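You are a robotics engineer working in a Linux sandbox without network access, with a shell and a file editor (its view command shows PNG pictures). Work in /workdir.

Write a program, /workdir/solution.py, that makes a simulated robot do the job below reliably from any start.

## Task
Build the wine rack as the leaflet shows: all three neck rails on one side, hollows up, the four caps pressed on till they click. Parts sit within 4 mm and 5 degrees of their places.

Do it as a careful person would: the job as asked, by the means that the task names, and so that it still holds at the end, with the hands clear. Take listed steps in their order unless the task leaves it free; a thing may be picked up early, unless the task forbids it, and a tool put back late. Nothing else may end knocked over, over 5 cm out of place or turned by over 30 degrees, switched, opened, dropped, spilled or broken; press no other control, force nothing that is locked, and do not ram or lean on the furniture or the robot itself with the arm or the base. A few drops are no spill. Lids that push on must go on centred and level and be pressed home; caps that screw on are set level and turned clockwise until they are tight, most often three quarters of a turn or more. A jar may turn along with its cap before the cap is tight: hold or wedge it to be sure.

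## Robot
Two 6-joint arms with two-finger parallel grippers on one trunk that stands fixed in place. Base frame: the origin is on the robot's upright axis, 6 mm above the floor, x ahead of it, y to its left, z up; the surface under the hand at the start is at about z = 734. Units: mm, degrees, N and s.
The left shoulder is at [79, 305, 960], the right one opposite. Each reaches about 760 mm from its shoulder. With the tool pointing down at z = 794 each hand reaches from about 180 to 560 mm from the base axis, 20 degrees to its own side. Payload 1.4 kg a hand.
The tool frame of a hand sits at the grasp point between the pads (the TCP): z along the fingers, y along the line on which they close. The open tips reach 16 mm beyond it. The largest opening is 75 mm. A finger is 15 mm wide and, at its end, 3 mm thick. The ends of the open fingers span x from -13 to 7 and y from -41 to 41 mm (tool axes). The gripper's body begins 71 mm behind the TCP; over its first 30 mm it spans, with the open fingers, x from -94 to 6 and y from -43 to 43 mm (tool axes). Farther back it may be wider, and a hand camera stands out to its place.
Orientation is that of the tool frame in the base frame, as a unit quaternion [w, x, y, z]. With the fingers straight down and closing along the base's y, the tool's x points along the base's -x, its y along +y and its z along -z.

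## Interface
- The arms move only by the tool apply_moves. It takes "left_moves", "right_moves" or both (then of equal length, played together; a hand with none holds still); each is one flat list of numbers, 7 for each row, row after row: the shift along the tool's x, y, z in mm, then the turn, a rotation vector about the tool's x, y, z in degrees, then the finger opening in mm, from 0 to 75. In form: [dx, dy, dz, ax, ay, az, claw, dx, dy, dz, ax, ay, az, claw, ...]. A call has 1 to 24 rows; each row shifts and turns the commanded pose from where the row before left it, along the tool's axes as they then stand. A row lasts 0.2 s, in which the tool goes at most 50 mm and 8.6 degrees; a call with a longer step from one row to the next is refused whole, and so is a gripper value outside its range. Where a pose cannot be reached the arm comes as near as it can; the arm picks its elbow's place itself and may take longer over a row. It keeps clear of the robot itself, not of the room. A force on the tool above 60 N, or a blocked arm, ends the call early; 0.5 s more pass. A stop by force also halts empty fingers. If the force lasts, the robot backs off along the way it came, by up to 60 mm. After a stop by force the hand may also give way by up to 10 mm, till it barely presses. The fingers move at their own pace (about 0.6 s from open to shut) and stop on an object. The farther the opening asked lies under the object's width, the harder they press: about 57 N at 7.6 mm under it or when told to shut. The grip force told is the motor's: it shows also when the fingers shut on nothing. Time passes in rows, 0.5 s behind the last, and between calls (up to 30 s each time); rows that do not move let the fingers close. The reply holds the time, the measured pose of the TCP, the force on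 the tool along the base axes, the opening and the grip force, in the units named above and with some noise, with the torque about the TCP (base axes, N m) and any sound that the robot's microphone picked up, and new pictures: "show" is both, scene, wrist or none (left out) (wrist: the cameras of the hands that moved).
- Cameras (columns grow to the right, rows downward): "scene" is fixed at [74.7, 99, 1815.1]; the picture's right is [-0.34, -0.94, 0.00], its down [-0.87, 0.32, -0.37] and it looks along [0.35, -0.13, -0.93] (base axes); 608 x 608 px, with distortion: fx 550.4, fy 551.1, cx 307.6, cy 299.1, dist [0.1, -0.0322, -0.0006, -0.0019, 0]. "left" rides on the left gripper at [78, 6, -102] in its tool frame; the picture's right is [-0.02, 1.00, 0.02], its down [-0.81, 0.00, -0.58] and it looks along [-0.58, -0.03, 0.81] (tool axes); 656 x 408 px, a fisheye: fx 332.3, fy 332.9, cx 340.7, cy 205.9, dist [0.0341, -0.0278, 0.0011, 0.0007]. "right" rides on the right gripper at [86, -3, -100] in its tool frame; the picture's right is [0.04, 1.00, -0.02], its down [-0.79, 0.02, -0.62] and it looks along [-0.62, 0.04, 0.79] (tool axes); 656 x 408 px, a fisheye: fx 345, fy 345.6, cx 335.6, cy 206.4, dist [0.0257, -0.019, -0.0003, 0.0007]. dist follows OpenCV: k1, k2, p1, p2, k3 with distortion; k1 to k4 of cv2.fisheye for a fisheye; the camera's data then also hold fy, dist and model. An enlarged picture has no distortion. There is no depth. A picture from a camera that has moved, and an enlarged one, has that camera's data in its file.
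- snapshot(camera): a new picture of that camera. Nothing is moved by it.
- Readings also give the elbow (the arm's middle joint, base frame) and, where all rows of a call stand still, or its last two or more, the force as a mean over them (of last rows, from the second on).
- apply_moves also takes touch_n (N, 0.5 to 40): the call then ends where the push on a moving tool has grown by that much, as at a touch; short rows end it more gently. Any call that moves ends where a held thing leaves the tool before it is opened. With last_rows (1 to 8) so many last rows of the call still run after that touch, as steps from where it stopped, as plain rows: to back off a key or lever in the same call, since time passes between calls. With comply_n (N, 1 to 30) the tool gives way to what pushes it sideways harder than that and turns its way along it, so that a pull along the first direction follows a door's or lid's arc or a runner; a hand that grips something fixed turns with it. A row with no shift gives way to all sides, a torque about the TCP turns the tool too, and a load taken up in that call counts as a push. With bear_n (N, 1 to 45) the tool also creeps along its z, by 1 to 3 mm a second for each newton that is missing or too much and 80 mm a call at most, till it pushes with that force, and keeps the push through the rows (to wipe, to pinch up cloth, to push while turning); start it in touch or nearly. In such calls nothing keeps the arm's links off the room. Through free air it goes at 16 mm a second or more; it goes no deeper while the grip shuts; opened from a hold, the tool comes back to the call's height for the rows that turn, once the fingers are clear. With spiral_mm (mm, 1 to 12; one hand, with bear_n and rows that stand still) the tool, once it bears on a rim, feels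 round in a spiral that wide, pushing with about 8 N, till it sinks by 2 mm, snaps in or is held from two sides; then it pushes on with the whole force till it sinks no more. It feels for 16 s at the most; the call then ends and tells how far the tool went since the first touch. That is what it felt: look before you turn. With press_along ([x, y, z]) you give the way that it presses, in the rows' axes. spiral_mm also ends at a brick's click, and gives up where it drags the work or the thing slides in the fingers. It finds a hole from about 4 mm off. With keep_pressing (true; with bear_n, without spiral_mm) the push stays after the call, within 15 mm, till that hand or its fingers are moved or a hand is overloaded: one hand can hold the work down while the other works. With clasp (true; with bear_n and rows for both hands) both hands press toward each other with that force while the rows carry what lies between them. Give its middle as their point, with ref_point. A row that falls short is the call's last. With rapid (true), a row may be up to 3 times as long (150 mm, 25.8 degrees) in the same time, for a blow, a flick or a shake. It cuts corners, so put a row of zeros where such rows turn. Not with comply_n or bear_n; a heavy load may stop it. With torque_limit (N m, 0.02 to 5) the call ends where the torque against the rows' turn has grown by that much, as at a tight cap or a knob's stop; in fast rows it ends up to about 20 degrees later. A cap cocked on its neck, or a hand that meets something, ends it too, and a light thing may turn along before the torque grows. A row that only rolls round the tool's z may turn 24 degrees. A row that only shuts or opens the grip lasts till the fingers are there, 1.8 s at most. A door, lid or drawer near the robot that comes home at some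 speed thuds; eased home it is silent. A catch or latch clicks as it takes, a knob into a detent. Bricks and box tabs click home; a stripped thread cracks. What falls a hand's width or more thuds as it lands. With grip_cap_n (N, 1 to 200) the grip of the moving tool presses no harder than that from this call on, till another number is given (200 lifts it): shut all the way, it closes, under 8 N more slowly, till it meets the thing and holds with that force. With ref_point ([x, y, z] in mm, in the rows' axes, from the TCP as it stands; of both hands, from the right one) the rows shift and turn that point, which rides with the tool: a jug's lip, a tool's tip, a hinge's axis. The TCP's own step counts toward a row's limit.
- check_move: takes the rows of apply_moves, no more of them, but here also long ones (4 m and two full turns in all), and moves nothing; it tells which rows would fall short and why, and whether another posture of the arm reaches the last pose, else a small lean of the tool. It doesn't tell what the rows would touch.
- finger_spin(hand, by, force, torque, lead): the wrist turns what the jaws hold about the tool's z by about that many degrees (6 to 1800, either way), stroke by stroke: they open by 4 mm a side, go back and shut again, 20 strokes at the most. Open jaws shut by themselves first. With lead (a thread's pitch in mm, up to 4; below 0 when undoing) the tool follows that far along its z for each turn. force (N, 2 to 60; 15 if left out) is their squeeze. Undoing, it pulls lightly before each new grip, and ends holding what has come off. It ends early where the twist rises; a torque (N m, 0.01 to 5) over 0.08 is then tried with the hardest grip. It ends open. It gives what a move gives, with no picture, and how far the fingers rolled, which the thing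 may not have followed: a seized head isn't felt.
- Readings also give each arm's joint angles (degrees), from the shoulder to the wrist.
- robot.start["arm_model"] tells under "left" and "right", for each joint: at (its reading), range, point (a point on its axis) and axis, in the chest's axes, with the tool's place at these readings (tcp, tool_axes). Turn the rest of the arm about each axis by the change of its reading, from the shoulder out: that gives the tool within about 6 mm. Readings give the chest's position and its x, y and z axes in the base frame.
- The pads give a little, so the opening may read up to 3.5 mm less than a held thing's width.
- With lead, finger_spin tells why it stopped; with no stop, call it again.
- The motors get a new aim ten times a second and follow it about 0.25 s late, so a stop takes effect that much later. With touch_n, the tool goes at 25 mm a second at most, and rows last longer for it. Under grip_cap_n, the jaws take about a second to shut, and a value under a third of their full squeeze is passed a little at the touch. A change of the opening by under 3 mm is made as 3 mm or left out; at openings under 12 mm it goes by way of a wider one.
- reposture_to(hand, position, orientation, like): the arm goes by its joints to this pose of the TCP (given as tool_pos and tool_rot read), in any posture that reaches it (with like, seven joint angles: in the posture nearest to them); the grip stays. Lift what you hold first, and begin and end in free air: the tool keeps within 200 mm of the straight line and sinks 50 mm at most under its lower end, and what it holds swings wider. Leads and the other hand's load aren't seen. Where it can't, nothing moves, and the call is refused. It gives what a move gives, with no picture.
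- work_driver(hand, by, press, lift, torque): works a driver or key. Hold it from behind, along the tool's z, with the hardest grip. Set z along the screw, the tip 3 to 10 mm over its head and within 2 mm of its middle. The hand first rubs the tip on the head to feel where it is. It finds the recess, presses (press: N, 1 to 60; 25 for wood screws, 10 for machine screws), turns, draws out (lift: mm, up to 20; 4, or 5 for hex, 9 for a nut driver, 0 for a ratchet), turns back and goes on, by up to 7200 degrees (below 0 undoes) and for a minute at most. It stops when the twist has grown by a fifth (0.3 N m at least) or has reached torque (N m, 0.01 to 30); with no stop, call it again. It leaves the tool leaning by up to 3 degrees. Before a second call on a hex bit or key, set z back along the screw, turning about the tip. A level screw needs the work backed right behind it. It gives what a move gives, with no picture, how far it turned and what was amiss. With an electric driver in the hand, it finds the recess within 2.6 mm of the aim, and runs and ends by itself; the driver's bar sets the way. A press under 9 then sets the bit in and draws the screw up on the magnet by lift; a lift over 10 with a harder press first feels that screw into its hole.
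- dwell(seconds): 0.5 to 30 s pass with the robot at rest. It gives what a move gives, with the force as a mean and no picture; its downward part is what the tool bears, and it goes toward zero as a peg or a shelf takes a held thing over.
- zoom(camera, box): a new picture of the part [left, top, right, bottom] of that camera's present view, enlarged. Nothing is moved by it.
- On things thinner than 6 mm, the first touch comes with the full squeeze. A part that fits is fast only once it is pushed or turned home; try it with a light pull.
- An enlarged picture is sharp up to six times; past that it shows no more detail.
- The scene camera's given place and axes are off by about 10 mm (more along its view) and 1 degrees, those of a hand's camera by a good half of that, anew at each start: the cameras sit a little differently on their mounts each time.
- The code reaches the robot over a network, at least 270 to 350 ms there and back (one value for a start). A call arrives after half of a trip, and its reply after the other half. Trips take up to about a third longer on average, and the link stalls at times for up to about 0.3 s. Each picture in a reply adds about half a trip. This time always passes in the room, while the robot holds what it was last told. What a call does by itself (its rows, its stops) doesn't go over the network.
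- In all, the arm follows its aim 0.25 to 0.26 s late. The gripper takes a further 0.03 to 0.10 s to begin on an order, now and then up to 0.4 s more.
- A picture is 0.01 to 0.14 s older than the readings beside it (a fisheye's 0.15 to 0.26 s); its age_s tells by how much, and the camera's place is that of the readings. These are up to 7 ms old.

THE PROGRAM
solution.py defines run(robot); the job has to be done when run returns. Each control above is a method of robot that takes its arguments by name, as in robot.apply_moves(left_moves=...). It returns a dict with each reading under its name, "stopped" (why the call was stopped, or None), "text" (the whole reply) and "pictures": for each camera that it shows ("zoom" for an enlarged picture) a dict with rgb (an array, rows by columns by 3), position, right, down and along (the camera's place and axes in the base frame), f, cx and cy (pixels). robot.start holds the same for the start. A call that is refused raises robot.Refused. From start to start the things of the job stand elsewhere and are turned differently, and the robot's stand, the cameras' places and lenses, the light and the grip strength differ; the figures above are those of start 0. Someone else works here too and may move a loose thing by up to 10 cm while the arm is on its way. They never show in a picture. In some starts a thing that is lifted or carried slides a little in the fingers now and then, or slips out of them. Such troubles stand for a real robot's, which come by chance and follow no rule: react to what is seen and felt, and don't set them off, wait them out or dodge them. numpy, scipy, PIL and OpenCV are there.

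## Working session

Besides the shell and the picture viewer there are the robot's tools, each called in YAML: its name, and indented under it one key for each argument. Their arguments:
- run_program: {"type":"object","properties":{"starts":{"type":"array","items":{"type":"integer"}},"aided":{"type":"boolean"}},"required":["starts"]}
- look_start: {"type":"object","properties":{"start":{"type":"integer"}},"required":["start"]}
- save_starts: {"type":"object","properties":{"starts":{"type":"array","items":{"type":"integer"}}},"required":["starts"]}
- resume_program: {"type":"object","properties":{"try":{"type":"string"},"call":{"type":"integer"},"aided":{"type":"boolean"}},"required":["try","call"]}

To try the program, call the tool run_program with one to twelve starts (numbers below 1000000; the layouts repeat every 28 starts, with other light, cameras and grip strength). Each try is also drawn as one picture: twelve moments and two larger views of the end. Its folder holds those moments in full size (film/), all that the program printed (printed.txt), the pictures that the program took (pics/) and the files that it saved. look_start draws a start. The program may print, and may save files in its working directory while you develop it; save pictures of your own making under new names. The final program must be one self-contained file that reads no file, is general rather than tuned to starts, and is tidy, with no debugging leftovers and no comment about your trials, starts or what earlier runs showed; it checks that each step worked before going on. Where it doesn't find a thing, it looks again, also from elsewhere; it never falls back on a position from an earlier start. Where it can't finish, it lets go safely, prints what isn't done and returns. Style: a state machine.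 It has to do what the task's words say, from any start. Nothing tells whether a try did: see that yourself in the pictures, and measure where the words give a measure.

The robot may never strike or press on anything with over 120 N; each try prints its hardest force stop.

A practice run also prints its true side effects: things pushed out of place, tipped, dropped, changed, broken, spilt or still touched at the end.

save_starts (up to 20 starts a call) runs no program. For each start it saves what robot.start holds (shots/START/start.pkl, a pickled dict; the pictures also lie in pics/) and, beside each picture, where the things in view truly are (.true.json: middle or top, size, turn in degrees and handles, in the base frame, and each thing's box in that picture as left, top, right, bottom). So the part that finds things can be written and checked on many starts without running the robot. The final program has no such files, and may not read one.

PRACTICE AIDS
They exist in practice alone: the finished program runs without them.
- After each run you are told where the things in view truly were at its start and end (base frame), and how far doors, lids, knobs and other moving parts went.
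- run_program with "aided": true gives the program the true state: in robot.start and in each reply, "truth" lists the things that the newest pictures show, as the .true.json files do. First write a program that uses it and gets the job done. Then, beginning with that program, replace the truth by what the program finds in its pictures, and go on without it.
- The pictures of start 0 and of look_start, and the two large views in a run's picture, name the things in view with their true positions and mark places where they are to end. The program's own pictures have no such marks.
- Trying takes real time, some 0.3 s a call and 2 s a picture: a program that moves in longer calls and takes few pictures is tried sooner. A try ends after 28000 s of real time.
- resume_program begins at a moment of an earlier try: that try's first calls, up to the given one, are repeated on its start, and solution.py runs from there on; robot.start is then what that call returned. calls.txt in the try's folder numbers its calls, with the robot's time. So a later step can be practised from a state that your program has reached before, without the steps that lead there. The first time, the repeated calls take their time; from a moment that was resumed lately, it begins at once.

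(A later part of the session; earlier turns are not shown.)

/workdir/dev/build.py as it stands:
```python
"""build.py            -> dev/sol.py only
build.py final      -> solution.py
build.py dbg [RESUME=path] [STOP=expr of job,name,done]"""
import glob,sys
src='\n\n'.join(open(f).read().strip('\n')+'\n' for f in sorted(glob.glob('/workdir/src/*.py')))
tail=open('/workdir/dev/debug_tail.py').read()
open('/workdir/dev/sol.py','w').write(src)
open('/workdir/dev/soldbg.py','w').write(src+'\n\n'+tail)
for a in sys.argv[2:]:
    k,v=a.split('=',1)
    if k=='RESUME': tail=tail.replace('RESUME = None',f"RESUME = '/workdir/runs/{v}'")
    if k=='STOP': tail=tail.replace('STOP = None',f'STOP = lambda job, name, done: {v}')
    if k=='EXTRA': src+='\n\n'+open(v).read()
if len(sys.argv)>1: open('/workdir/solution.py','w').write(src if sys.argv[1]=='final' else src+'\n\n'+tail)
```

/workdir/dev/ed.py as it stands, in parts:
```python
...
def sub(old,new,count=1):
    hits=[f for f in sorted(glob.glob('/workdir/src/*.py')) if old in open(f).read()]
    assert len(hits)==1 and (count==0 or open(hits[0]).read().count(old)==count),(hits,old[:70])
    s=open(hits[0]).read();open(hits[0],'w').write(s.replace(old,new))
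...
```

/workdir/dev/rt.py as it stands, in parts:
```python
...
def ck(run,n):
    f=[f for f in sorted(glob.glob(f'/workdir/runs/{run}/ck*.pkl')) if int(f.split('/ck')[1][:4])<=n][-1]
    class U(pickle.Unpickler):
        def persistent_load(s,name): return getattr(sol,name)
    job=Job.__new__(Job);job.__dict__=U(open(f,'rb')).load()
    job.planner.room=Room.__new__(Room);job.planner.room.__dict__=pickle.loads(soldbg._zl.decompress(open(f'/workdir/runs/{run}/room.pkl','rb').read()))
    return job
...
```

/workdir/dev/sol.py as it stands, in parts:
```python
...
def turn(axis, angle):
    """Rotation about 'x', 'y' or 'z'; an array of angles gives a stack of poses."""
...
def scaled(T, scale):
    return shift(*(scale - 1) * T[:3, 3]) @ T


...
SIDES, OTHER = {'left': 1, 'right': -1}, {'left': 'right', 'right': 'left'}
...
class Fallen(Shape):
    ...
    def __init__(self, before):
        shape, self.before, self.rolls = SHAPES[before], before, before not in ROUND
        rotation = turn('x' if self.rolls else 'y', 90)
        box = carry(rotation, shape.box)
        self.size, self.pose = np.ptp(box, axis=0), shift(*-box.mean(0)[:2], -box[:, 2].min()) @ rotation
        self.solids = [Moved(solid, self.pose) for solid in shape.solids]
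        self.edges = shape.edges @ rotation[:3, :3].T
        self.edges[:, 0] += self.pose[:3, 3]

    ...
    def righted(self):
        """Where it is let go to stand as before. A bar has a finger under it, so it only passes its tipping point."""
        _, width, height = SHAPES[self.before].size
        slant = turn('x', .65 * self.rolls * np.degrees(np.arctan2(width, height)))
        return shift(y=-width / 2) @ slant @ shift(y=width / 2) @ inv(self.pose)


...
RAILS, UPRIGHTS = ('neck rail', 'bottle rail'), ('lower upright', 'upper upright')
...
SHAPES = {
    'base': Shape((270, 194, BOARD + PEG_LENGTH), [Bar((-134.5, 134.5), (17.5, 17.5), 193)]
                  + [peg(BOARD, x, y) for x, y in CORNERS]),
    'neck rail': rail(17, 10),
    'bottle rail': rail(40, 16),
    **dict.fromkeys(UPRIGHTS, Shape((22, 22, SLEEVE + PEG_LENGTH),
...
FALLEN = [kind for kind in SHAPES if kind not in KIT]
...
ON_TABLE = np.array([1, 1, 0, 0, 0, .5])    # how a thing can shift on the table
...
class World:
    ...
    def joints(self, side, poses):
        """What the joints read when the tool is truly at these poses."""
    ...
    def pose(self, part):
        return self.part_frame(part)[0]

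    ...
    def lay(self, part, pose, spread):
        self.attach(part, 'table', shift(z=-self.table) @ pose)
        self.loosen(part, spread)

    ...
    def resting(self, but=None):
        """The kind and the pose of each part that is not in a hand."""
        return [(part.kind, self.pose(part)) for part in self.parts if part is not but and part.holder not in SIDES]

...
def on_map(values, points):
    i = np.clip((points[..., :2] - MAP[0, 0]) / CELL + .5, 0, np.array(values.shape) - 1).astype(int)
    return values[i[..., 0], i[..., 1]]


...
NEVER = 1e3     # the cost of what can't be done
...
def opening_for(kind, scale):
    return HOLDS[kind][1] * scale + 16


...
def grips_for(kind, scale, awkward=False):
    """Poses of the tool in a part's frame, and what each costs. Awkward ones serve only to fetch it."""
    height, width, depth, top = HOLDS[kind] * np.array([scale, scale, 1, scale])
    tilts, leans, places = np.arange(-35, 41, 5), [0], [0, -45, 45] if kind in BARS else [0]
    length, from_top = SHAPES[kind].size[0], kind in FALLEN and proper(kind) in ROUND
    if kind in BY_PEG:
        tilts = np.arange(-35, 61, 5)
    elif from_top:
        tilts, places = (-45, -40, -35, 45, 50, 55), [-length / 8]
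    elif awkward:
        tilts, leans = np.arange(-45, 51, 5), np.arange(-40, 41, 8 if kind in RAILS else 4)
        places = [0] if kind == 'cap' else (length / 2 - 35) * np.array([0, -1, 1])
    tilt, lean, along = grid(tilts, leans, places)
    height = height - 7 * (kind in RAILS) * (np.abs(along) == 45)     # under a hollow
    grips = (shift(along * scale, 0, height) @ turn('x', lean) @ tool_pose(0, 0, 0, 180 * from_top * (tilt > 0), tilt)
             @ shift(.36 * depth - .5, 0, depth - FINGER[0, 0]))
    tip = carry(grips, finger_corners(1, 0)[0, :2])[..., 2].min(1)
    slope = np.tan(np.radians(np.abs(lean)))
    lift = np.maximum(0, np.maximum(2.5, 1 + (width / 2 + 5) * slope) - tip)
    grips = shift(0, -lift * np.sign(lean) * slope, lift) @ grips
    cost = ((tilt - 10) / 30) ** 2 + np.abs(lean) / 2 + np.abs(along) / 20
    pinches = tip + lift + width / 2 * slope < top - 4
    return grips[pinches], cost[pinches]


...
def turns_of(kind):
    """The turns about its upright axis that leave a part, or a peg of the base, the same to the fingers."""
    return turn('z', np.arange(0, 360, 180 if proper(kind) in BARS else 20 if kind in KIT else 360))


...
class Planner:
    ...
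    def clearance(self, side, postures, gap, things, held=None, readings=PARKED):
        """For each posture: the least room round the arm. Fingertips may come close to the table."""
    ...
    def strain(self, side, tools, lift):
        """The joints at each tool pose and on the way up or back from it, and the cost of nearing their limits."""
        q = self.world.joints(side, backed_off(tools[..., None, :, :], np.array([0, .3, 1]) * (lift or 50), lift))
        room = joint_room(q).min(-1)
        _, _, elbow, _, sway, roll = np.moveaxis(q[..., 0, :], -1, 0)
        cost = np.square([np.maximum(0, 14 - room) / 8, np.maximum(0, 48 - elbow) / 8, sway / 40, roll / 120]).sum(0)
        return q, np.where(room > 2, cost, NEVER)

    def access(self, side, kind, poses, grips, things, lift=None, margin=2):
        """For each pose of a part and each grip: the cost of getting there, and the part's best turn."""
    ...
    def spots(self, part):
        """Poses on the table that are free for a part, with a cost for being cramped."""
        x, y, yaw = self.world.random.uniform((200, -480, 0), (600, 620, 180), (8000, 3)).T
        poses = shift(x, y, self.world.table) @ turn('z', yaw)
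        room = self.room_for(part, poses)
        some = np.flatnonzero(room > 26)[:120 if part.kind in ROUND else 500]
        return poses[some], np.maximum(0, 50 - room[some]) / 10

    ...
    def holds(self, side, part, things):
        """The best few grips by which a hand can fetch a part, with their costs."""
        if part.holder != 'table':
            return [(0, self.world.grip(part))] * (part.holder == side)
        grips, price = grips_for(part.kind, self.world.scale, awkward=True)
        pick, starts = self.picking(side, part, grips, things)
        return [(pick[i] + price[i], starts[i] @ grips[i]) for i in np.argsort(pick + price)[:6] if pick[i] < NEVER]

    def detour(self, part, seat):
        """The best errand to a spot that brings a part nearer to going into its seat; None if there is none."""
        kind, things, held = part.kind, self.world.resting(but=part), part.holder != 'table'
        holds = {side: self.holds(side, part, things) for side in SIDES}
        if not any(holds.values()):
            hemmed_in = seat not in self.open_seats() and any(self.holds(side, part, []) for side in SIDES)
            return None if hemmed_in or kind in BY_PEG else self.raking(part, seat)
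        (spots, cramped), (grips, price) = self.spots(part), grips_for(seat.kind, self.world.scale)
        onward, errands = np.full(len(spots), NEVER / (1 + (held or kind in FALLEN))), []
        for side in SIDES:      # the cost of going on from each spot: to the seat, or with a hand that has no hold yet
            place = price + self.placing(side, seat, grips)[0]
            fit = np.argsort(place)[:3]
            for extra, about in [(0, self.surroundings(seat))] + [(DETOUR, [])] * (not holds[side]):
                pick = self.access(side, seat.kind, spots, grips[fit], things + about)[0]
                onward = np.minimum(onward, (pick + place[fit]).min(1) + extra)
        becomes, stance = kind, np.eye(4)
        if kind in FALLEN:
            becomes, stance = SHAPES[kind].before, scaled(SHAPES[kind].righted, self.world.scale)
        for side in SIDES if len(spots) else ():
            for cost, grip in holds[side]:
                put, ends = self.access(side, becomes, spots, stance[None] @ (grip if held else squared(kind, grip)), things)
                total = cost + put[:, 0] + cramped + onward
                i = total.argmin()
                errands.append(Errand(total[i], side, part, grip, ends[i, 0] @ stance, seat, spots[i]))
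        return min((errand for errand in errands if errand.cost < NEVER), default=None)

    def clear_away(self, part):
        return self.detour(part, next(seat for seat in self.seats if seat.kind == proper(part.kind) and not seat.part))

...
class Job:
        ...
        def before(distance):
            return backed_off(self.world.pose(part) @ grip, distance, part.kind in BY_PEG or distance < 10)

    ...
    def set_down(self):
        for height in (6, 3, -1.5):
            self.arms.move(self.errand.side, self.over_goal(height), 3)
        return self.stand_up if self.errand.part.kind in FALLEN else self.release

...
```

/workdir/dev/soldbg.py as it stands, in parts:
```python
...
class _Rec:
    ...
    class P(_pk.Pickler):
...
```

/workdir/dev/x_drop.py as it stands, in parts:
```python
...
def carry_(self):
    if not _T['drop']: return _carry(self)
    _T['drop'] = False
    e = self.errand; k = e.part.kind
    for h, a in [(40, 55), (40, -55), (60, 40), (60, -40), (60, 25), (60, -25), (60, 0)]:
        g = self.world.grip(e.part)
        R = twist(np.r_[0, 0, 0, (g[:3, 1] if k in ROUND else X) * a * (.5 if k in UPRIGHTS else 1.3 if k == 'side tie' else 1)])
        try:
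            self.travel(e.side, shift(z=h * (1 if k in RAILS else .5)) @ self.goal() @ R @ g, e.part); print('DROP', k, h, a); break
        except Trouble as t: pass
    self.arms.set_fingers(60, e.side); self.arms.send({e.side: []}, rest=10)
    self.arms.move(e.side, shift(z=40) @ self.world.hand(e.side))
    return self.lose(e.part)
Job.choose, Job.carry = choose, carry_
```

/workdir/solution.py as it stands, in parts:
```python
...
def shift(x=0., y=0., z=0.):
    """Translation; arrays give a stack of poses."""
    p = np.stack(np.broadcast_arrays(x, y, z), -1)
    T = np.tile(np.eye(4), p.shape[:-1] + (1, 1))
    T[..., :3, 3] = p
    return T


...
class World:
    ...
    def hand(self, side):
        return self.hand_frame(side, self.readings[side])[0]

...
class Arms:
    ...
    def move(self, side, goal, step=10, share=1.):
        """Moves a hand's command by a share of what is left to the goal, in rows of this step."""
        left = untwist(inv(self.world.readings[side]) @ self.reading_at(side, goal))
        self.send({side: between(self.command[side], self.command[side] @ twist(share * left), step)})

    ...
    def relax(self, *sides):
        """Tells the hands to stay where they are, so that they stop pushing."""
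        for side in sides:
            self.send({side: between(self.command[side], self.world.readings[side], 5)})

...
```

```bash
cd /workdir; ls runs/035_start206 | head -30 | tr '\n' ' '; echo; ls runs/035_start206/film; cat dev/seg.sh; for r in 206 208 211 213 199; do echo == $r; grep -E "^[A-Z]{4,}" runs/035_start$r/printed.txt | cut -c1-90 | tr '\n' ';' | cut -c1-2500; echo; done
```

```text
calls.txt ck0038_choose.pkl ck0042_grasp.pkl ck0054_choose.pkl ck0054_search.pkl ck0060_choose.pkl ck0064_grasp.pkl ck0076_choose.pkl ck0076_search.pkl ck0089_choose.pkl ck0093_grasp.pkl ck0106_recover.pkl ck0112_set_down.pkl ck0123_choose.pkl ck0123_search.pkl ck0130_choose.pkl ck0130_recover.pkl ck0132_choose.pkl ck0132_recover.pkl ck0134_choose.pkl ck0134_recover.pkl ck0136_choose.pkl ck0136_recover.pkl ck0138_choose.pkl ck0138_recover.pkl ck0140_choose.pkl film film.png pics printed.txt 
00_0s.png
01_21s.png
02_43s.png
03_63s.png
04_80s.png
05_112s.png
06_160s.png
07_211s.png
08_252s.png
09_304s.png
10_385s.png
11_456s.png
#!/bin/bash
# seg.sh run from to
awk -v a=$2 -v b=$3 '{ if ($0 ~ /^  [0-9]+ /) n=$1+0; if (n>=a && n<=b && NF) print }' /workdir/runs/$1/printed.txt | awk '/see/ {if(!p)print; else l=$0; p=1; next} {if(l)print l; l=""; p=0; print}' | cut -c1-${4:-190}
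== 206
SURVEY #0 done 0 t0 ;CHOOSE #38 done 0 t297 ;TEST cap;REACH #38 done 0 t351 right cap cost 1 tilt 10 lean 0 at [-3.3 1.2 19.3] from [335.6 -480.;GRASP #42 done 0 t378 ;CARRY #49 done 0 t390 ;DROP cap 60 -40;CHOOSE #54 done 0 t404 ;SEARCH #54 done 0 t404 ;CHOOSE #60 done 0 t427 ;TEST side tie;REACH #60 done 0 t433 right side tie cost 1 tilt 5 lean 0 at [-2.5 0.0 19.0] from [218.4 6;GRASP #64 done 0 t450 ;CARRY #70 done 0 t461 ;DROP side tie 60 25;CHOOSE #76 done 0 t480 ;SEARCH #76 done 0 t480 ;CHOOSE #89 done 0 t531 ;TEST lower upright;REACH #89 done 0 t544 right lower upright cost 0 tilt 10 lean 0 at [-4.6 0.0 94.7] from [3;GRASP #93 done 0 t566 ;CARRY #101 done 0 t584 ;DROP lower upright 40 55;TROUBLE a pose was out of reach ['carry_', 'move', 'send'];RECOVER #106 done 0 t601 ;CARRY #109 done 0 t607 ;RELEASE #115 done 0 t624 ;WITHDRAW #117 done 0 t626 ;CHOOSE #123 done 0 t641 ;SEARCH #123 done 0 t641 ;CHOOSE #130 done 0 t668 ;TROUBLE no part can be brought to its place ['choose', 'choose'];RECOVER #130 done 0 t668 ;CHOOSE #132 done 0 t674 ;TROUBLE no part can be brought to its place ['choose', 'choose'];RECOVER #132 done 0 t674 ;CHOOSE #134 done 0 t676 ;TROUBLE no part can be brought to its place ['choose', 'choose'];RECOVER #134 done 0 t676 ;CHOOSE #136 done 0 t678 ;TROUBLE no part can be brought to its place ['choose', 'choose'];RECOVER #136 done 0 t678 ;CHOOSE #138 done 0 t680 ;TROUBLE no part can be brought to its place ['choose', 'choose'];RECOVER #138 done 0 t680 ;CHOOSE #140 done 0 t682 ;REPORT #140 done 0 t682 ;

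== 208
SURVEY #0 done 0 t0 ;CHOOSE #37 done 0 t289 ;CHOOSE #37 done 0 t300 ;TEST lower upright;REACH #37 done 0 t351 right lower upright cost 0 tilt 20 lean 0 at [-5.0 0.0 90.2] from [5;GRASP #41 done 0 t380 ;CARRY #48 done 0 t399 ;DROP lower upright 40 55;CHOOSE #54 done 0 t415 ;SEARCH #54 done 0 t415 ;CHOOSE #69 done 0 t493 ;TEST bottle rail;REACH #69 done 0 t498 left bottle rail cost 4 tilt 5 lean 0 at [-4.4 0.0 21.9] from [257.8;GRASP #74 done 0 t520 ;CARRY #81 done 0 t532 ;DROP bottle rail 60 -40;CHOOSE #88 done 0 t568 ;SEARCH #88 done 0 t568 ;CHOOSE #94 done 0 t595 ;TEST cap;REACH #94 done 0 t621 right cap cost 5 tilt 10 lean 0 at [-3.3 1.2 19.3] from [564.6 -399.;GRASP #101 done 0 t658 ;CARRY #109 done 0 t672 ;DROP cap 60 40;CHOOSE #116 done 0 t699 ;SEARCH #116 done 0 t699 ;CHOOSE #124 done 0 t739 ;TROUBLE no part can be brought to its place ['choose', 'choose'];RECOVER #124 done 0 t739 ;CHOOSE #126 done 0 t746 ;TROUBLE no part can be brought to its place ['choose', 'choose'];RECOVER #126 done 0 t746 ;CHOOSE #128 done 0 t749 ;TROUBLE no part can be brought to its place ['choose', 'choose'];RECOVER #128 done 0 t749 ;CHOOSE #130 done 0 t751 ;TROUBLE no part can be brought to its place ['choose', 'choose'];RECOVER #130 done 0 t751 ;CHOOSE #132 done 0 t754 ;TROUBLE no part can be brought to its place ['choose', 'choose'];RECOVER #132 done 0 t754 ;CHOOSE #134 done 0 t757 ;TROUBLE no part can be brought to its place ['choose', 'choose'];RECOVER #134 done 0 t757 ;CHOOSE #136 done 0 t760 ;REPORT #136 done 0 t760 ;

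== 211
SURVEY #0 done 0 t0 ;CHOOSE #38 done 0 t298 ;TEST side tie;REACH #38 done 0 t312 right side tie cost 2 tilt 5 lean 0 at [-2.5 0.0 19.0] from [349.0 -;GRASP #42 done 0 t339 ;CARRY #50 done 0 t352 ;DROP side tie 60 -25;CHOOSE #55 done 0 t365 ;SEARCH #55 done 0 t365 ;CHOOSE #62 done 0 t393 ;TEST lower upright;REACH #62 done 0 t413 right lower upright cost 0 tilt 10 lean 0 at [-4.6 0.0 98.3] from [4;GRASP #66 done 0 t437 ;CARRY #73 done 0 t454 ;DROP lower upright 40 55;CHOOSE #78 done 0 t466 ;SEARCH #78 done 0 t466 ;CHOOSE #83 done 0 t486 ;TROUBLE no part can be brought to its place ['choose', 'choose'];RECOVER #83 done 0 t486 ;CHOOSE #85 done 0 t492 ;TROUBLE no part can be brought to its place ['choose', 'choose'];RECOVER #85 done 0 t492 ;CHOOSE #87 done 0 t494 ;TROUBLE no part can be brought to its place ['choose', 'choose'];RECOVER #87 done 0 t494 ;CHOOSE #89 done 0 t496 ;TROUBLE no part can be brought to its place ['choose', 'choose'];RECOVER #89 done 0 t496 ;CHOOSE #91 done 0 t498 ;TROUBLE no part can be brought to its place ['choose', 'choose'];RECOVER #91 done 0 t498 ;CHOOSE #93 done 0 t500 ;TROUBLE no part can be brought to its place ['choose', 'choose'];RECOVER #93 done 0 t500 ;CHOOSE #95 done 0 t501 ;REPORT #95 done 0 t501 ;

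== 213
SURVEY #0 done 0 t1 ;CHOOSE #38 done 0 t309 ;TEST cap;REACH #38 done 0 t372 right cap cost 1 tilt 10 lean 0 at [-0.6 -3.5 19.3] from [243.9 92.5;GRASP #43 done 0 t406 ;CARRY #50 done 0 t422 ;DROP cap 60 -40;CHOOSE #56 done 0 t447 ;SEARCH #56 done 0 t447 ;CHOOSE #69 done 0 t496 ;TROUBLE no part can be brought to its place ['choose', 'choose'];RECOVER #69 done 0 t519 ;CHOOSE #71 done 0 t536 ;TROUBLE no part can be brought to its place ['choose', 'choose'];RECOVER #71 done 0 t555 ;CHOOSE #73 done 0 t568 ;TROUBLE no part can be brought to its place ['choose', 'choose'];RECOVER #73 done 0 t589 ;CHOOSE #75 done 0 t603 ;TROUBLE no part can be brought to its place ['choose', 'choose'];RECOVER #75 done 0 t624 ;CHOOSE #77 done 0 t639 ;TROUBLE no part can be brought to its place ['choose', 'choose'];RECOVER #77 done 0 t658 ;CHOOSE #79 done 0 t672 ;TROUBLE no part can be brought to its place ['choose', 'choose'];RECOVER #79 done 0 t696 ;CHOOSE #81 done 0 t710 ;REPORT #81 done 0 t710 ;

== 199
SURVEY #0 done 0 t0 ;CHOOSE #38 done 0 t286 ;TEST lower upright;REACH #38 done 0 t344 right lower upright cost 0 tilt 10 lean 0 at [-4.6 0.0 90.1] from [4;GRASP #43 done 0 t373 ;CARRY #54 done 0 t392 ;DROP lower upright 40 55;TROUBLE a pose was out of reach ['carry_', 'move', 'send'];RECOVER #59 done 0 t415 ;CARRY #62 done 0 t425 ;TROUBLE something holds up the right hand ['carry_', 'carry', 'travel', 'follow', 'check_f;RECOVER #64 done 0 t435 ;CARRY #67 done 0 t445 ;RELEASE #72 done 0 t458 ;WITHDRAW #74 done 0 t460 ;CHOOSE #80 done 0 t474 ;SEARCH #80 done 0 t474 ;CHOOSE #85 done 0 t495 ;TROUBLE no part can be brought to its place ['choose', 'choose'];RECOVER #85 done 0 t495 ;CHOOSE #87 done 0 t501 ;TROUBLE no part can be brought to its place ['choose', 'choose'];RECOVER #87 done 0 t501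 ;CHOOSE #89 done 0 t503 ;TROUBLE no part can be brought to its place ['choose', 'choose'];RECOVER #89 done 0 t503 ;CHOOSE #91 done 0 t506 ;TROUBLE no part can be brought to its place ['choose', 'choose'];RECOVER #91 done 0 t506 ;CHOOSE #93 done 0 t508 ;REPORT #93 done 0 t508 ;
```

```bash
cd /workdir/dev; cat > t65.py <<'E'
from rt import *
for run,c in [('035_start206',130),('035_start208',124),('035_start211',83),('035_start213',69),('035_start199',85)]:
    j=ck(run,c);w=j.world;P=j.planner
    for p in w.parts:
        if p.kind in FALLEN:
            T=w.pose(p);things=w.resting(but=p)
            print(run,p.kind,T[:3,3],'yaw',round(np.degrees(np.arctan2(T[1,0],T[0,0]))),'holder',on_map(P.room.holder,T[:3,3]).round(),'rim',on_map(P.room.rim,T[:3,3]).round())
            grips,price=grips_for(p.kind,w.scale,True)
            for s in SIDES:
                q,cost=P.strain(s,T@turns_of(p.kind)@grips,None)
                ok=cost<NEVER
                print('  ',s,len(grips),cost.round(1),P.clearance(s,q[ok].reshape(-1,6),opening_for(p.kind,w.scale),things).reshape(-1,3).min(1).round(1) if ok.any() else '',len(P.holds(s,p,things)))
E
python t65.py
```

```text
035_start206 fallen lower upright [ 402.13 -482.2   733.98] yaw -29 holder 96.0 rim 81.0
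   left 6 [1000. 1000. 1000. 1000. 1000. 1000.]  0
   right 6 [1000. 1000. 1000. 1000. 1000. 1000.]  0
035_start208 fallen cap [ 696.92 -171.08  734.42] yaw -113 holder 122.0 rim 283.0
   left 6 [1000. 1000. 1000. 1000. 1000. 1000.]  0
   right 6 [1000. 1000. 1000. 1000. 1000. 1000.]  0
035_start211 fallen lower upright [ 385.52 -380.26  734.69] yaw -13 holder 67.0 rim 129.0
   left 6 [1000. 1000. 1000. 1000. 1000. 1000.]  0
   right 6 [1000. 1000. 1000. 1000. 1000. 1000.]  0
035_start213 fallen cap [278.9   77.71 737.44] yaw -64 holder 152.0 rim 101.0
   left 6 [1000. 1000. 1000. 1000. 1000. 1000.]  0
   right 6 [2.8 2.6 2.4 1.2 1.5 1.8] [-18.3  -7.5   3.5   5.5  -0.2 -12.1] 2
035_start199 fallen lower upright [ 501.44 -338.23  732.8 ] yaw -13 holder 36.0 rim 108.0
   left 6 [1000. 1000. 1000. 1000. 1000. 1000.]  0
   right 6 [1000. 1000. 1000. 1000. 1000. 1000.]  0
```

View /workdir/runs/035_start211/film.png

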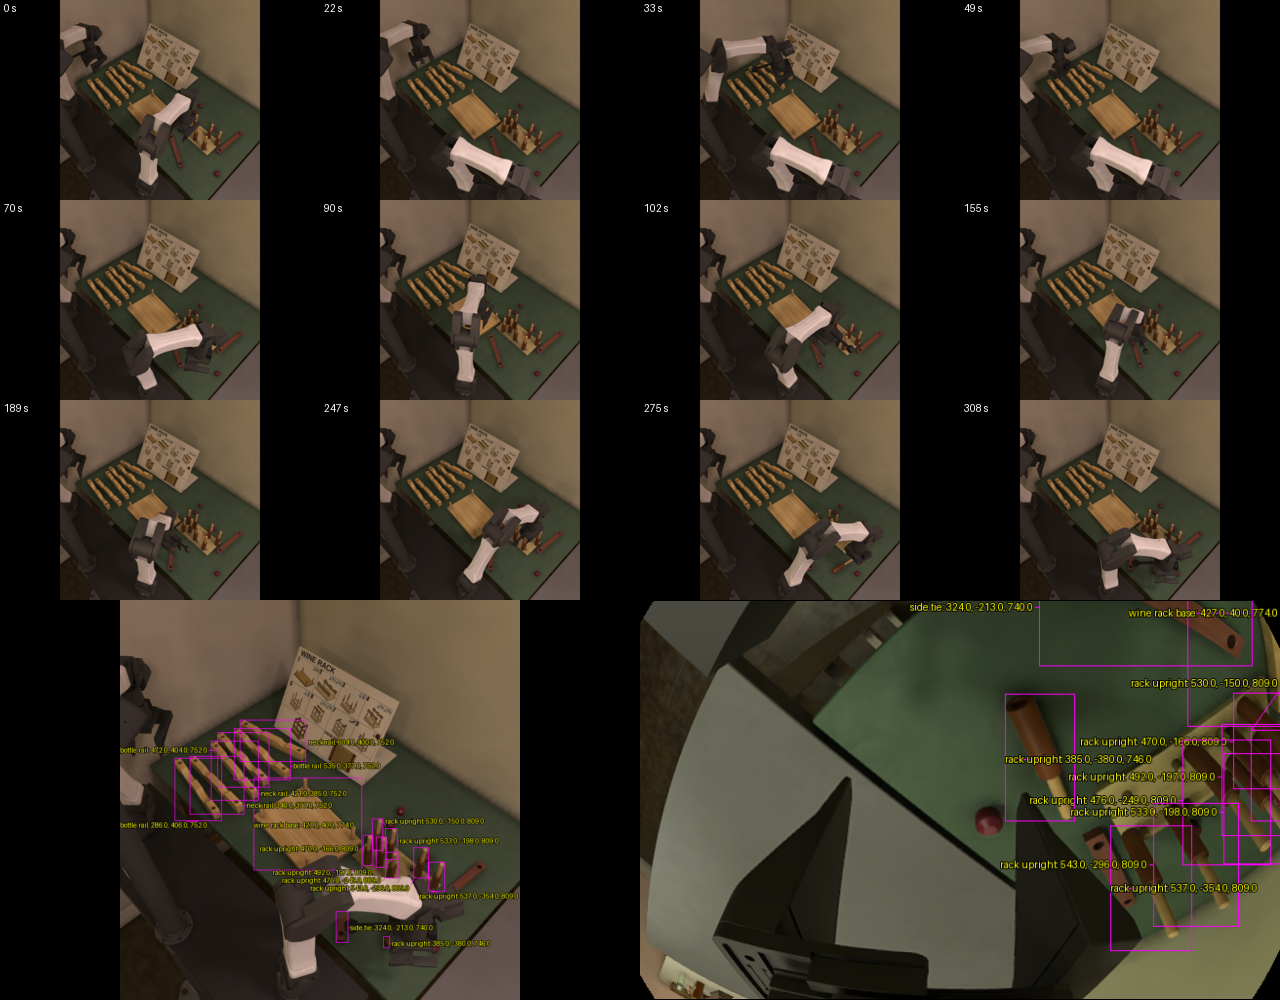

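```bash
cd /workdir/dev; cat ed.py; cat > e1.py <<'E'
from ed import *
sub("""    elif from_top:
        tilts, places = (-45, -40, -35, 45, 50, 55), [-length / 8]
""","""    elif from_top:
        tilts, places = (-50, -45, -40, -35, 45, 50, 55) + (-15, -5, 5, 15) * awkward, [5 - length / 6]
""")
sub("""        x, y, yaw = self.world.random.uniform((200, -480, 0), (600, 620, 180), (8000, 3)).T""",
"""        x, y, yaw = self.world.random.uniform((200, -480, 0), (600, 620, 360), (8000, 3)).T""")
sub("""        becomes, stance = kind, np.eye(4)
        if kind in FALLEN:
            becomes, stance = SHAPES[kind].before, scaled(SHAPES[kind].righted, self.world.scale)
        for side in SIDES if len(spots) else ():
            for cost, grip in holds[side]:
""","""        endings = [(kind, np.eye(4), onward)]
        if kind in FALLEN:      # it is stood up, or else laid down again so that it can be
            grips = grips_for(kind, self.world.scale)[0]
            again = np.min([self.access(side, kind, spots, grips, things)[0] for side in SIDES], (0, 2))
            endings = [(SHAPES[kind].before, scaled(SHAPES[kind].righted, self.world.scale), onward),
                       (kind, np.eye(4), again + .6 * NEVER)]
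        for side, (becomes, stance, onward) in itertools.product(SIDES, endings if len(spots) else ()):
            for cost, grip in holds[side]:
""")
sub("""        return self.stand_up if self.errand.part.kind in FALLEN else self.release""",
"""        return self.stand_up if self.errand.turn[2, 2] < .9 else self.release""")
E
python e1.py; python build.py; cat > t65.py <<'E'
from rt import *
import time
for run,c in [('035_start206',130),('035_start208',124),('035_start211',83),('035_start213',69),('035_start199',85)]:
    j=ck(run,c);w=j.world;P=j.planner
    for p in w.parts:
        for k in range(4):
            if p.kind not in FALLEN: break
            T=w.pose(p);t=time.time();e=P.clear_away(p)
            print(run,p.kind,T[:3,3],'yaw',round(np.degrees(np.arctan2(T[1,0],T[0,0]))),f'{time.time()-t:.0f}s',e and (round(e.cost,1),e.side,e.spot[:2,3],e.turn[2,2].round(1),w.joints(e.side,(T@e.grip)[None]).round(),w.joints(e.side,(e.spot@e.turn@e.grip)[None]).round()))
            if not e or e.turn[2,2]<.9: break
            w.lay(p,e.spot@e.turn,ON_TABLE)
E
python t65.py
```

```text
import glob
def sub(old,new,count=1):
    hits=[f for f in sorted(glob.glob('/workdir/src/*.py')) if old in open(f).read()]
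    assert len(hits)==1 and (count==0 or open(hits[0]).read().count(old)==count),(hits,old[:70])
    s=open(hits[0]).read();open(hits[0],'w').write(s.replace(old,new))
def block(start,end,new):
    """replace from `start` up to (not including) `end`; end=None -> end of file"""
    hits=[f for f in sorted(glob.glob('/workdir/src/*.py')) if start in open(f).read()]
    assert len(hits)==1,(hits,start)
    s=open(hits[0]).read();assert s.count(start)==1,start
    i=s.index(start);j=len(s) if end is None else s.index(end,i+len(start))
    open(hits[0],'w').write(s[:i]+new+s[j:])
035_start206 fallen lower upright [ 402.13 -482.2   733.98] yaw -29 7s (np.float64(603.4), 'right', array([ 567.08, -339.28]), np.float64(1.0), array([[-27.,  52.,  83.,  53.,   1.,  -0.]]), array([[ -8.,  68.,  52.,  62.,  -4., 102.]]))
035_start206 fallen lower upright [ 567.08 -339.28  733.98] yaw -113 11s (np.float64(5.0), 'right', array([ 259.31, -476.67]), np.float64(0.0), array([[-12.,  64.,  64.,  45., -43., -78.]]), array([[-71.,  41., 120.,  44., -38.,  55.]]))
035_start208 fallen cap [ 696.92 -171.08  734.42] yaw -113 0s None
035_start211 fallen lower upright [ 385.52 -380.26  734.69] yaw -13 9s (np.float64(602.2), 'right', array([266.44,  13.84]), np.float64(1.0), array([[-15.,  41., 105.,  39.,  -1.,   2.]]), array([[ 60.,  45.,  95.,  43.,   1., -28.]]))
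035_start211 fallen lower upright [266.44  13.84 734.69] yaw 91 10s (np.float64(4.7), 'left', array([280.75, 102.45]), np.float64(0.0), array([[-46.,  29., 140., -25.,  28.,  32.]]), array([[-11.,  32., 138.,  12.,  43., -91.]]))
035_start213 fallen cap [278.9   77.71 737.44] yaw -64 20s (np.float64(602.3), 'right', array([292.92,  47.54]), np.float64(1.0), array([[ 61.,  45.,  92.,  30., -12., -55.]]), array([[ 58.,  40., 102.,  19.,  -0.,  -3.]]))
035_start213 fallen cap [292.92  47.54 737.44] yaw -121 21s (np.float64(600.3), 'right', array([ 548.24, -228.35]), np.float64(1.0), array([[ 58.,  40., 102.,  19.,  -0.,  -3.]]), array([[ 9., 53., 77., 31.,  1.,  1.]]))
035_start213 fallen cap [ 548.24 -228.35  737.44] yaw -174 21s (np.float64(600.2), 'right', array([ 588.6 , -194.03]), np.float64(1.0), array([[ 9., 53., 77., 31.,  1.,  1.]]), array([[12., 65., 54., 43.,  0., -2.]]))
035_start213 fallen cap [ 588.6  -194.03  737.44] yaw -168 20s (np.float64(600.3), 'right', array([295.83,  23.06]), np.float64(1.0), array([[12., 65., 54., 43.,  0., -2.]]), array([[ 56.,  37., 107.,  17.,  -1.,  -7.]]))
035_start199 fallen lower upright [ 501.44 -338.23  732.8 ] yaw -13 10s (np.float64(606.5), 'right', array([271.46, -75.5 ]), np.float64(1.0), array([[-6., 59., 69., 54., -1.,  4.]]), array([[ 55.,  33., 119.,  28.,   3., -51.]]))
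035_start199 fallen lower upright [271.46 -75.5  732.8 ] yaw 103 12s (np.float64(5.4), 'left', array([256.  , 146.62]), np.float64(0.0), array([[-53.,  37., 126., -22.,  20.,  13.]]), array([[  3.,  34., 139.,  23.,  47., -76.]]))
```

```bash
cd /workdir/dev; cat > e1.py <<'E'
from ed import *
sub("""(-50, -45, -40, -35, 45, 50, 55) + (-15""","""(-40, -35, -30, 40, 45, 50) + (-15""")
sub("""        rotation = turn('x' if self.rolls else 'y', 90)
""","""        rotation = turn('z', 0 if self.rolls else 90) @ turn('x', 90)
""")
sub('''        """Where it is let go to stand as before. A bar has a finger under it, so it only passes its tipping point."""
        _, width, height = SHAPES[self.before].size
        slant = turn('x', .65 * self.rolls * np.degrees(np.arctan2(width, height)))
''','''        """Where it is let go to stand as before. Near the table the hand can only take it past its tipping point."""
        _, width, height = SHAPES[self.before].size
        slant = turn('x', .65 * (self.before not in UPRIGHTS) * np.degrees(np.arctan2(width, height)))
''')
sub("self.errand.turn[2, 2] < .9 else","self.errand.turn[2, 2] < .99 else")
E
python e1.py; python build.py; sed -i 's/np.float64//' t65.py; python t65.py | sed 's/np.float64//g;s/array//g' | cut -c1-250
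```

```text
035_start206 fallen lower upright [ 402.13 -482.2   733.98] yaw -29 6s ((602.0), 'right', ([ 319.4 , -444.88]), (1.0), ([[-27.,  52.,  83.,  53.,   1.,  -0.]]), ([[-25.,  36., 114.,  37.,   3., -23.]]))
035_start206 fallen lower upright [ 319.4  -444.88  733.98] yaw -4 9s ((4.1), 'right', ([ 354.12, -475.08]), (0.0), ([[-21.,  59.,  83.,  70.,  10., -17.]]), ([[-18.,  26., 160., -61.,  26.,  13.]]))
035_start208 fallen cap [ 696.92 -171.08  734.42] yaw -113 0s None
035_start211 fallen lower upright [ 385.52 -380.26  734.69] yaw -13 10s ((601.4), 'right', ([ 303.26, -374.23]), (1.0), ([[-15.,  41., 105.,  39.,  -1.,   2.]]), ([[-22.,  28., 129.,  28.,  -3.,  26.]]))
035_start211 fallen lower upright [ 303.26 -374.23  734.69] yaw -45 14s ((2.9), 'right', ([276.3 , 147.72]), (0.0), ([[-27.,  49., 103.,  56., -11.,  20.]]), ([[ 61.,  37., 128., -47., -11.,  -2.]]))
035_start213 fallen cap [278.9   77.71 737.44] yaw -64 27s ((3.2), 'left', ([279.88,  10.07]), (0.5), ([[-49.,  48.,  93.,  55.,  -4.,  14.]]), ([[-49.,  26., 143., -29.,  12.,  13.]]))
035_start199 fallen lower upright [ 501.44 -338.23  732.8 ] yaw -13 10s ((604.9), 'right', ([ 324.08, -357.78]), (1.0), ([[-6., 59., 69., 54., -1.,  4.]]), ([[-13.,  29., 126.,  26.,  -1.,  -4.]]))
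035_start199 fallen lower upright [ 324.08 -357.78  732.8 ] yaw -13 14s ((5.4), 'right', ([ 436.4 , -332.94]), (0.0), ([[-13.,  57.,  92.,  63.,  -0.,  -3.]]), ([[ -6.,  23., 157., -59.,  -4.,  -5.]]))
```

```bash
cd /workdir; grep -n "again" src/60_plan.py | head; python - <<'E'
s=open('dev/x_drop.py').read()
s=s.replace("""    self.arms.move(e.side, shift(z=40) @ self.world.hand(e.side))
""","""    try: self.arms.move(e.side, self.world.hand(e.side) @ shift(z=-30))
    except Trouble: self.arms.relax(e.side)
""")
open('dev/x_drop.py','w').write(s)
E
python dev/build.py dbg EXTRA=dev/x_drop.py; python -c "import ast;ast.parse(open('solution.py').read())"
```

```text
289:        if kind in FALLEN:      # it is stood up, or else laid down again so that it can be
291:            again = np.min([self.access(side, kind, spots, grips, things)[0] for side in SIDES], (0, 2))
293:                       (kind, np.eye(4), again + .6 * NEVER)]
```

run_program:
  starts: [206,211,213,199]

```text
start 206: the program ran to its end; ended at 707 s after 208 calls; force stops 0; side effects: none; picture: runs/036_start206/film.png
truly, at the start (base frame, mm): wine rack base middle [387.0, 30.0, 771.0], turned -106.0 degrees; neck rail middle [317.0, 394.0, 750.0], turned -113.0 degrees; bottle rail middle [361.0, 365.0, 750.0], turned -110.0 degrees; rack upright middle [351.0, -198.0, 805.0], turned 100.0 degrees; rack upright middle [333.0, -254.0, 805.0], turned 100.0 degrees; rack upright middle [336.0, -292.0, 805.0], turned 58.0 degrees; rack upright middle [343.0, -347.0, 805.0], turned -56.0 degrees; neck rail middle [461.0, 343.0, 750.0], turned -110.0 degrees; bottle rail middle [528.0, 291.0, 750.0], turned -105.0 degrees; rack upright middle [398.0, -182.0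, 805.0], turned -170.0 degrees; rack upright middle [388.0, -229.0, 805.0], turned 107.0 degrees; rack upright middle [384.0, -290.0, 805.0], turned 70.0 degrees; rack upright middle [401.0, -346.0, 805.0], turned -80.0 degrees; neck rail middle [406.0, 341.0, 750.0], turned -107.0 degrees; bottle rail middle [583.0, 283.0, 750.0], turned -103.0 degrees; side tie middle [218.0, 63.0, 739.0], turned -102.0 degrees
truly, at the end (base frame, mm): wine rack base middle [387.0, 30.0, 771.0], turned -106.0 degrees; neck rail middle [283.0, 440.0, 750.0], turned -111.0 degrees; bottle rail middle [361.0, 365.0, 750.0], turned -110.0 degrees; rack upright middle [351.0, -198.0, 805.0], turned 100.0 degrees; rack upright middle [333.0, -254.0, 805.0], turned 100.0 degrees; rack upright middle [336.0, -292.0, 805.0], turned 58.0 degrees; rack upright middle [229.0, 91.0, 797.0], turned -152.0 degrees; neck rail middle [461.0, 343.0, 750.0], turned -110.0 degrees; bottle rail middle [528.0, 291.0, 750.0], turned -105.0 degrees; rack upright middle [398.0, -182.0, 805.0], turned -170.0 degrees; rack upright middle [388.0, -229.0, 805.0], turned 107.0 degrees; rack upright middle [384.0, -290.0, 805.0], turned 70.0 degrees; rack upright middle [401.0, -346.0, 805.0], turned -80.0 degrees; neck rail middle [406.0, 341.0, 750.0], turned -107.0 degrees; bottle rail middle [583.0, 283.0, 750.0], turned -103.0 degrees; side tie middle [373.0, -450.0, 739.0], turned 164.0 degrees

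start 211: the program ran to its end; ended at 310 s after 99 calls; force stops 0; side effects: none; picture: runs/036_start211/film.png
truly, at the start (base frame, mm): wine rack base middle [427.0, 40.0, 774.0], turned 83.0 degrees; neck rail middle [604.0, 400.0, 752.0], turned -79.0 degrees; bottle rail middle [472.0, 404.0, 752.0], turned -95.0 degrees; rack upright middle [470.0, -166.0, 809.0], turned 147.0 degrees; rack upright middle [492.0, -197.0, 809.0], turned -163.0 degrees; rack upright middle [476.0, -249.0, 809.0], turned 155.0 degrees; rack upright middle [463.0, -319.0, 809.0], turned -102.0 degrees; neck rail middle [340.0, 377.0, 752.0], turned -94.0 degrees; bottle rail middle [535.0, 377.0, 752.0], turned -91.0 degrees; rack upright middle [530.0, -150.0, 809.0], turned -109.0 degrees; rack upright middle [533.0, -198.0, 809.0], turned 33.0 degrees; rack upright middle [543.0, -296.0, 809.0], turned 79.0 degrees; rack upright middle [537.0, -354.0, 809.0], turned -155.0 degrees; neck rail middle [421.0, 385.0, 752.0], turned -99.0 degrees; bottle rail middle [286.0, 406.0, 752.0], turned -99.0 degrees; side tie middle [349.0, -217.0, 740.0], turned 60.0 degrees
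truly, at the end (base frame, mm): wine rack base middle [427.0, 40.0, 774.0], turned 83.0 degrees; neck rail middle [604.0, 400.0, 752.0], turned -79.0 degrees; bottle rail middle [472.0, 404.0, 752.0], turned -95.0 degrees; rack upright middle [470.0, -166.0, 809.0], turned 147.0 degrees; rack upright middle [492.0, -197.0, 809.0], turned -163.0 degrees; rack upright middle [476.0, -249.0, 809.0], turned 155.0 degrees; rack upright middle [424.0, -363.0, 746.0], turned -113.0 degrees; neck rail middle [340.0, 377.0, 752.0], turned -94.0 degrees; bottle rail middle [535.0, 377.0, 752.0], turned -91.0 degrees; rack upright middle [530.0, -150.0, 809.0], turned -109.0 degrees; rack upright middle [533.0, -198.0, 809.0], turned 33.0 degrees; rack upright middle [543.0, -296.0, 809.0], turned 79.0 degrees; rack upright middle [537.0, -354.0, 809.0], turned -155.0 degrees; neck rail middle [421.0, 385.0, 752.0], turned -99.0 degrees; bottle rail middle [286.0, 406.0, 752.0], turned -99.0 degrees; side tie middle [307.0, -228.0, 740.0], turned 60.0 degrees

start 213: the program ran to its end; ended at 264 s after 82 calls; force stops 0; side effects: none; picture: runs/036_start213/film.png
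truly, at the start (base frame, mm): wine rack base middle [396.0, 225.0, 773.0], turned -92.0 degrees; neck rail middle [199.0, 464.0, 753.0], turned -79.0 degrees; bottle rail middle [362.0, 506.0, 753.0], turned -90.0 degrees; rack upright middle [437.0, 33.0, 806.0], turned 152.0 degrees; rack upright middle [426.0, -17.0, 806.0], turned -117.0 degrees; rack upright middle [407.0, -70.0, 806.0], turned -1.0 degrees; rack upright middle [414.0, -128.0, 806.0], turned -160.0 degrees; neck rail middle [506.0, 545.0, 753.0], turned 104.0 degrees; bottle rail middle [433.0, 545.0, 753.0], turned -76.0 degrees; rack upright middle [488.0, 1.0, 806.0], turned -49.0 degrees; rack upright middle [470.0, -69.0, 806.0], turned -73.0 degrees; rack upright middle [472.0, -122.0, 806.0], turned 156.0 degrees; rack upright middle [447.0, -162.0, 806.0], turned 124.0 degrees; neck rail middle [319.0, 498.0, 753.0], turned -87.0 degrees; bottle rail middle [254.0, 519.0, 753.0], turned -82.0 degrees; side tie middle [291.0, -136.0, 743.0], turned -100.0 degrees
truly, at the end (base frame, mm): wine rack base middle [396.0, 225.0, 773.0], turned -92.0 degrees; neck rail middle [199.0, 464.0, 753.0], turned -79.0 degrees; bottle rail middle [362.0, 506.0, 753.0], turned -90.0 degrees; rack upright middle [437.0, 33.0, 806.0], turned 152.0 degrees; rack upright middle [426.0, -17.0, 806.0], turned -117.0 degrees; rack upright middle [407.0, -70.0, 806.0], turned -1.0 degrees; rack upright middle [414.0, -128.0, 806.0], turned -160.0 degrees; neck rail middle [506.0, 545.0, 753.0], turned 104.0 degrees; bottle rail middle [433.0, 545.0, 753.0], turned -76.0 degrees; rack upright middle [488.0, 1.0, 806.0], turned -49.0 degrees; rack upright middle [470.0, -69.0, 806.0], turned -73.0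 degrees; rack upright middle [472.0, -122.0, 806.0], turned 156.0 degrees; rack upright middle [447.0, -162.0, 806.0], turned 124.0 degrees; neck rail middle [319.0, 498.0, 753.0], turned -87.0 degrees; bottle rail middle [254.0, 519.0, 753.0], turned -82.0 degrees; side tie middle [291.0, -136.0, 743.0], turned -100.0 degrees

start 199: the program ran to its end; ended at 653 s after 178 calls; force stops 0; side effects: none; picture: runs/036_start199/film.png
truly, at the start (base frame, mm): wine rack base middle [458.0, 122.0, 770.0], turned 105.0 degrees; neck rail middle [562.0, 439.0, 749.0], turned 89.0 degrees; bottle rail middle [316.0, 394.0, 749.0], turned 88.0 degrees; rack upright middle [459.0, -106.0, 804.0], turned 112.0 degrees; rack upright middle [479.0, -191.0, 804.0], turned -171.0 degrees; rack upright middle [506.0, -235.0, 804.0], turned -62.0 degrees; rack upright middle [523.0, -275.0, 804.0], turned 78.0 degrees; neck rail middle [435.0, 466.0, 749.0], turned 90.0 degrees; bottle rail middle [499.0, 434.0, 749.0], turned -94.0 degrees; rack upright middle [519.0, -84.0, 804.0], turned -147.0 degrees; rack upright middle [538.0, -169.0, 804.0], turned -81.0 degrees; rack upright middle [566.0, -217.0, 804.0], turned 166.0 degrees; rack upright middle [563.0, -251.0, 804.0], turned -148.0 degrees; neck rail middle [362.0, 412.0, 749.0], turned -94.0 degrees; bottle rail middle [237.0, 345.0, 749.0], turned 92.0 degrees; side tie middle [324.0, -204.0, 738.0], turned 25.0 degrees
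truly, at the end (base frame, mm): wine rack base middle [458.0, 122.0, 770.0], turned 105.0 degrees; neck rail middle [562.0, 439.0, 749.0], turned 89.0 degrees; bottle rail middle [316.0, 394.0, 749.0], turned 88.0 degrees; rack upright middle [459.0, -106.0, 804.0], turned 112.0 degrees; rack upright middle [334.0, -39.0, 743.0], turned -47.0 degrees; rack upright middle [506.0, -235.0, 804.0], turned -62.0 degrees; rack upright middle [523.0, -275.0, 804.0], turned 78.0 degrees; neck rail middle [435.0, 466.0, 749.0], turned 90.0 degrees; bottle rail middle [419.0, -374.0, 749.0], turned -12.0 degrees; rack upright middle [519.0, -84.0, 804.0], turned -147.0 degrees; rack upright middle [538.0, -169.0, 804.0], turned -81.0 degrees; rack upright middle [566.0, -217.0, 804.0], turned 166.0 degrees; rack upright middle [563.0, -251.0, 804.0], turned -148.0 degrees; neck rail middle [362.0, 412.0, 749.0], turned -94.0 degrees; bottle rail middle [237.0, 345.0, 749.0], turned 92.0 degrees; side tie middle [301.0, 68.0, 738.0], turned 93.0 degrees
```

```bash
cd /workdir; for r in 206 211 213 199; do echo == $r; grep -E "^[A-Z]{4,}" runs/036_start$r/printed.txt | grep -vE "^(CHOOSE|RECOVER|GRASP|CARRY|SURVEY)" | sed 's/ done 0 t[0-9]* / /' | cut -c1-75 | uniq | tr '\n' ';' | cut -c1-2500; echo; done
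```

```text
== 206
TEST cap;REACH #38 right cap cost 1 tilt 10 lean 0 at [-3.3 1.2 19.3] from [335.3 -4;DROP cap 60 40;SEARCH #56 ;REACH #63 right fallen cap cost 603 tilt -5 lean 0 at [0.6 0.0 23.2] from [;RELEASE #80 ;WITHDRAW #82 ;REACH #84 right fallen cap cost 2 tilt -15 lean 0 at [2.3 0.0 23.2] from [2;STAND_UP #99 ;WITHDRAW #102 ;TEST side tie;REACH #104 right side tie cost 1 tilt 5 lean 0 at [-2.5 0.0 19.0] from [218;DROP side tie 60 40;SEARCH #122 ;TEST lower upright;REACH #128 right lower upright cost 0 tilt 10 lean 0 at [-4.6 0.0 94.7] fro;DROP lower upright 60 40;SEARCH #147 ;REACH #160 left fallen lower upright cost 8 tilt 40 lean 0 at [-8.7 -0.0 18;STAND_UP #179 ;WITHDRAW #182 ;TEST neck rail;REACH #184 left neck rail cost 4 tilt 10 lean 0 at [-4.6 0.0 22.3] from [31;DROP neck rail 40 55;SEARCH #201 ;FINISH #207 ;REPORT #208 ;

== 211
TEST side tie;REACH #38 right side tie cost 2 tilt 5 lean 0 at [-2.5 0.0 19.0] from [349.;DROP side tie 60 -25;SEARCH #56 ;TEST lower upright;REACH #63 right lower upright cost 0 tilt 10 lean 0 at [-4.6 0.0 98.3] from;DROP lower upright 40 55;SEARCH #81 ;TROUBLE no part can be brought to its place ['choose', 'choose'];REPORT #99 ;

== 213
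TEST cap;REACH #38 right cap cost 1 tilt 5 lean 0 at [-0.5 -2.8 19.0] from [243.7 92;DROP cap 60 -40;SEARCH #60 ;TROUBLE no part can be brought to its place ['choose', 'choose'];REPORT #82 ;

== 199
TEST bottle rail;REACH #38 left bottle rail cost 2 tilt 5 lean 0 at [-4.4 0.0 22.6] from [49;DROP bottle rail 60 40;SEARCH #57 ;REACH #70 right fallen bottle rail cost 10 tilt 10 lean 4 at [3.4 0.7 26.5];STAND_UP #100 ;WITHDRAW #103 ;TEST side tie;REACH #105 right side tie cost 2 tilt 10 lean 0 at [-3.4 0.0 19.3] from [32;DROP side tie 60 25;SEARCH #123 ;TEST lower upright;REACH #137 right lower upright cost 1 tilt 10 lean 0 at [-4.4 -1.6 94.2] fr;DROP lower upright 40 55;SEARCH #153 ;TROUBLE no part can be brought to its place ['choose', 'choose'];REPORT #178 ;
```

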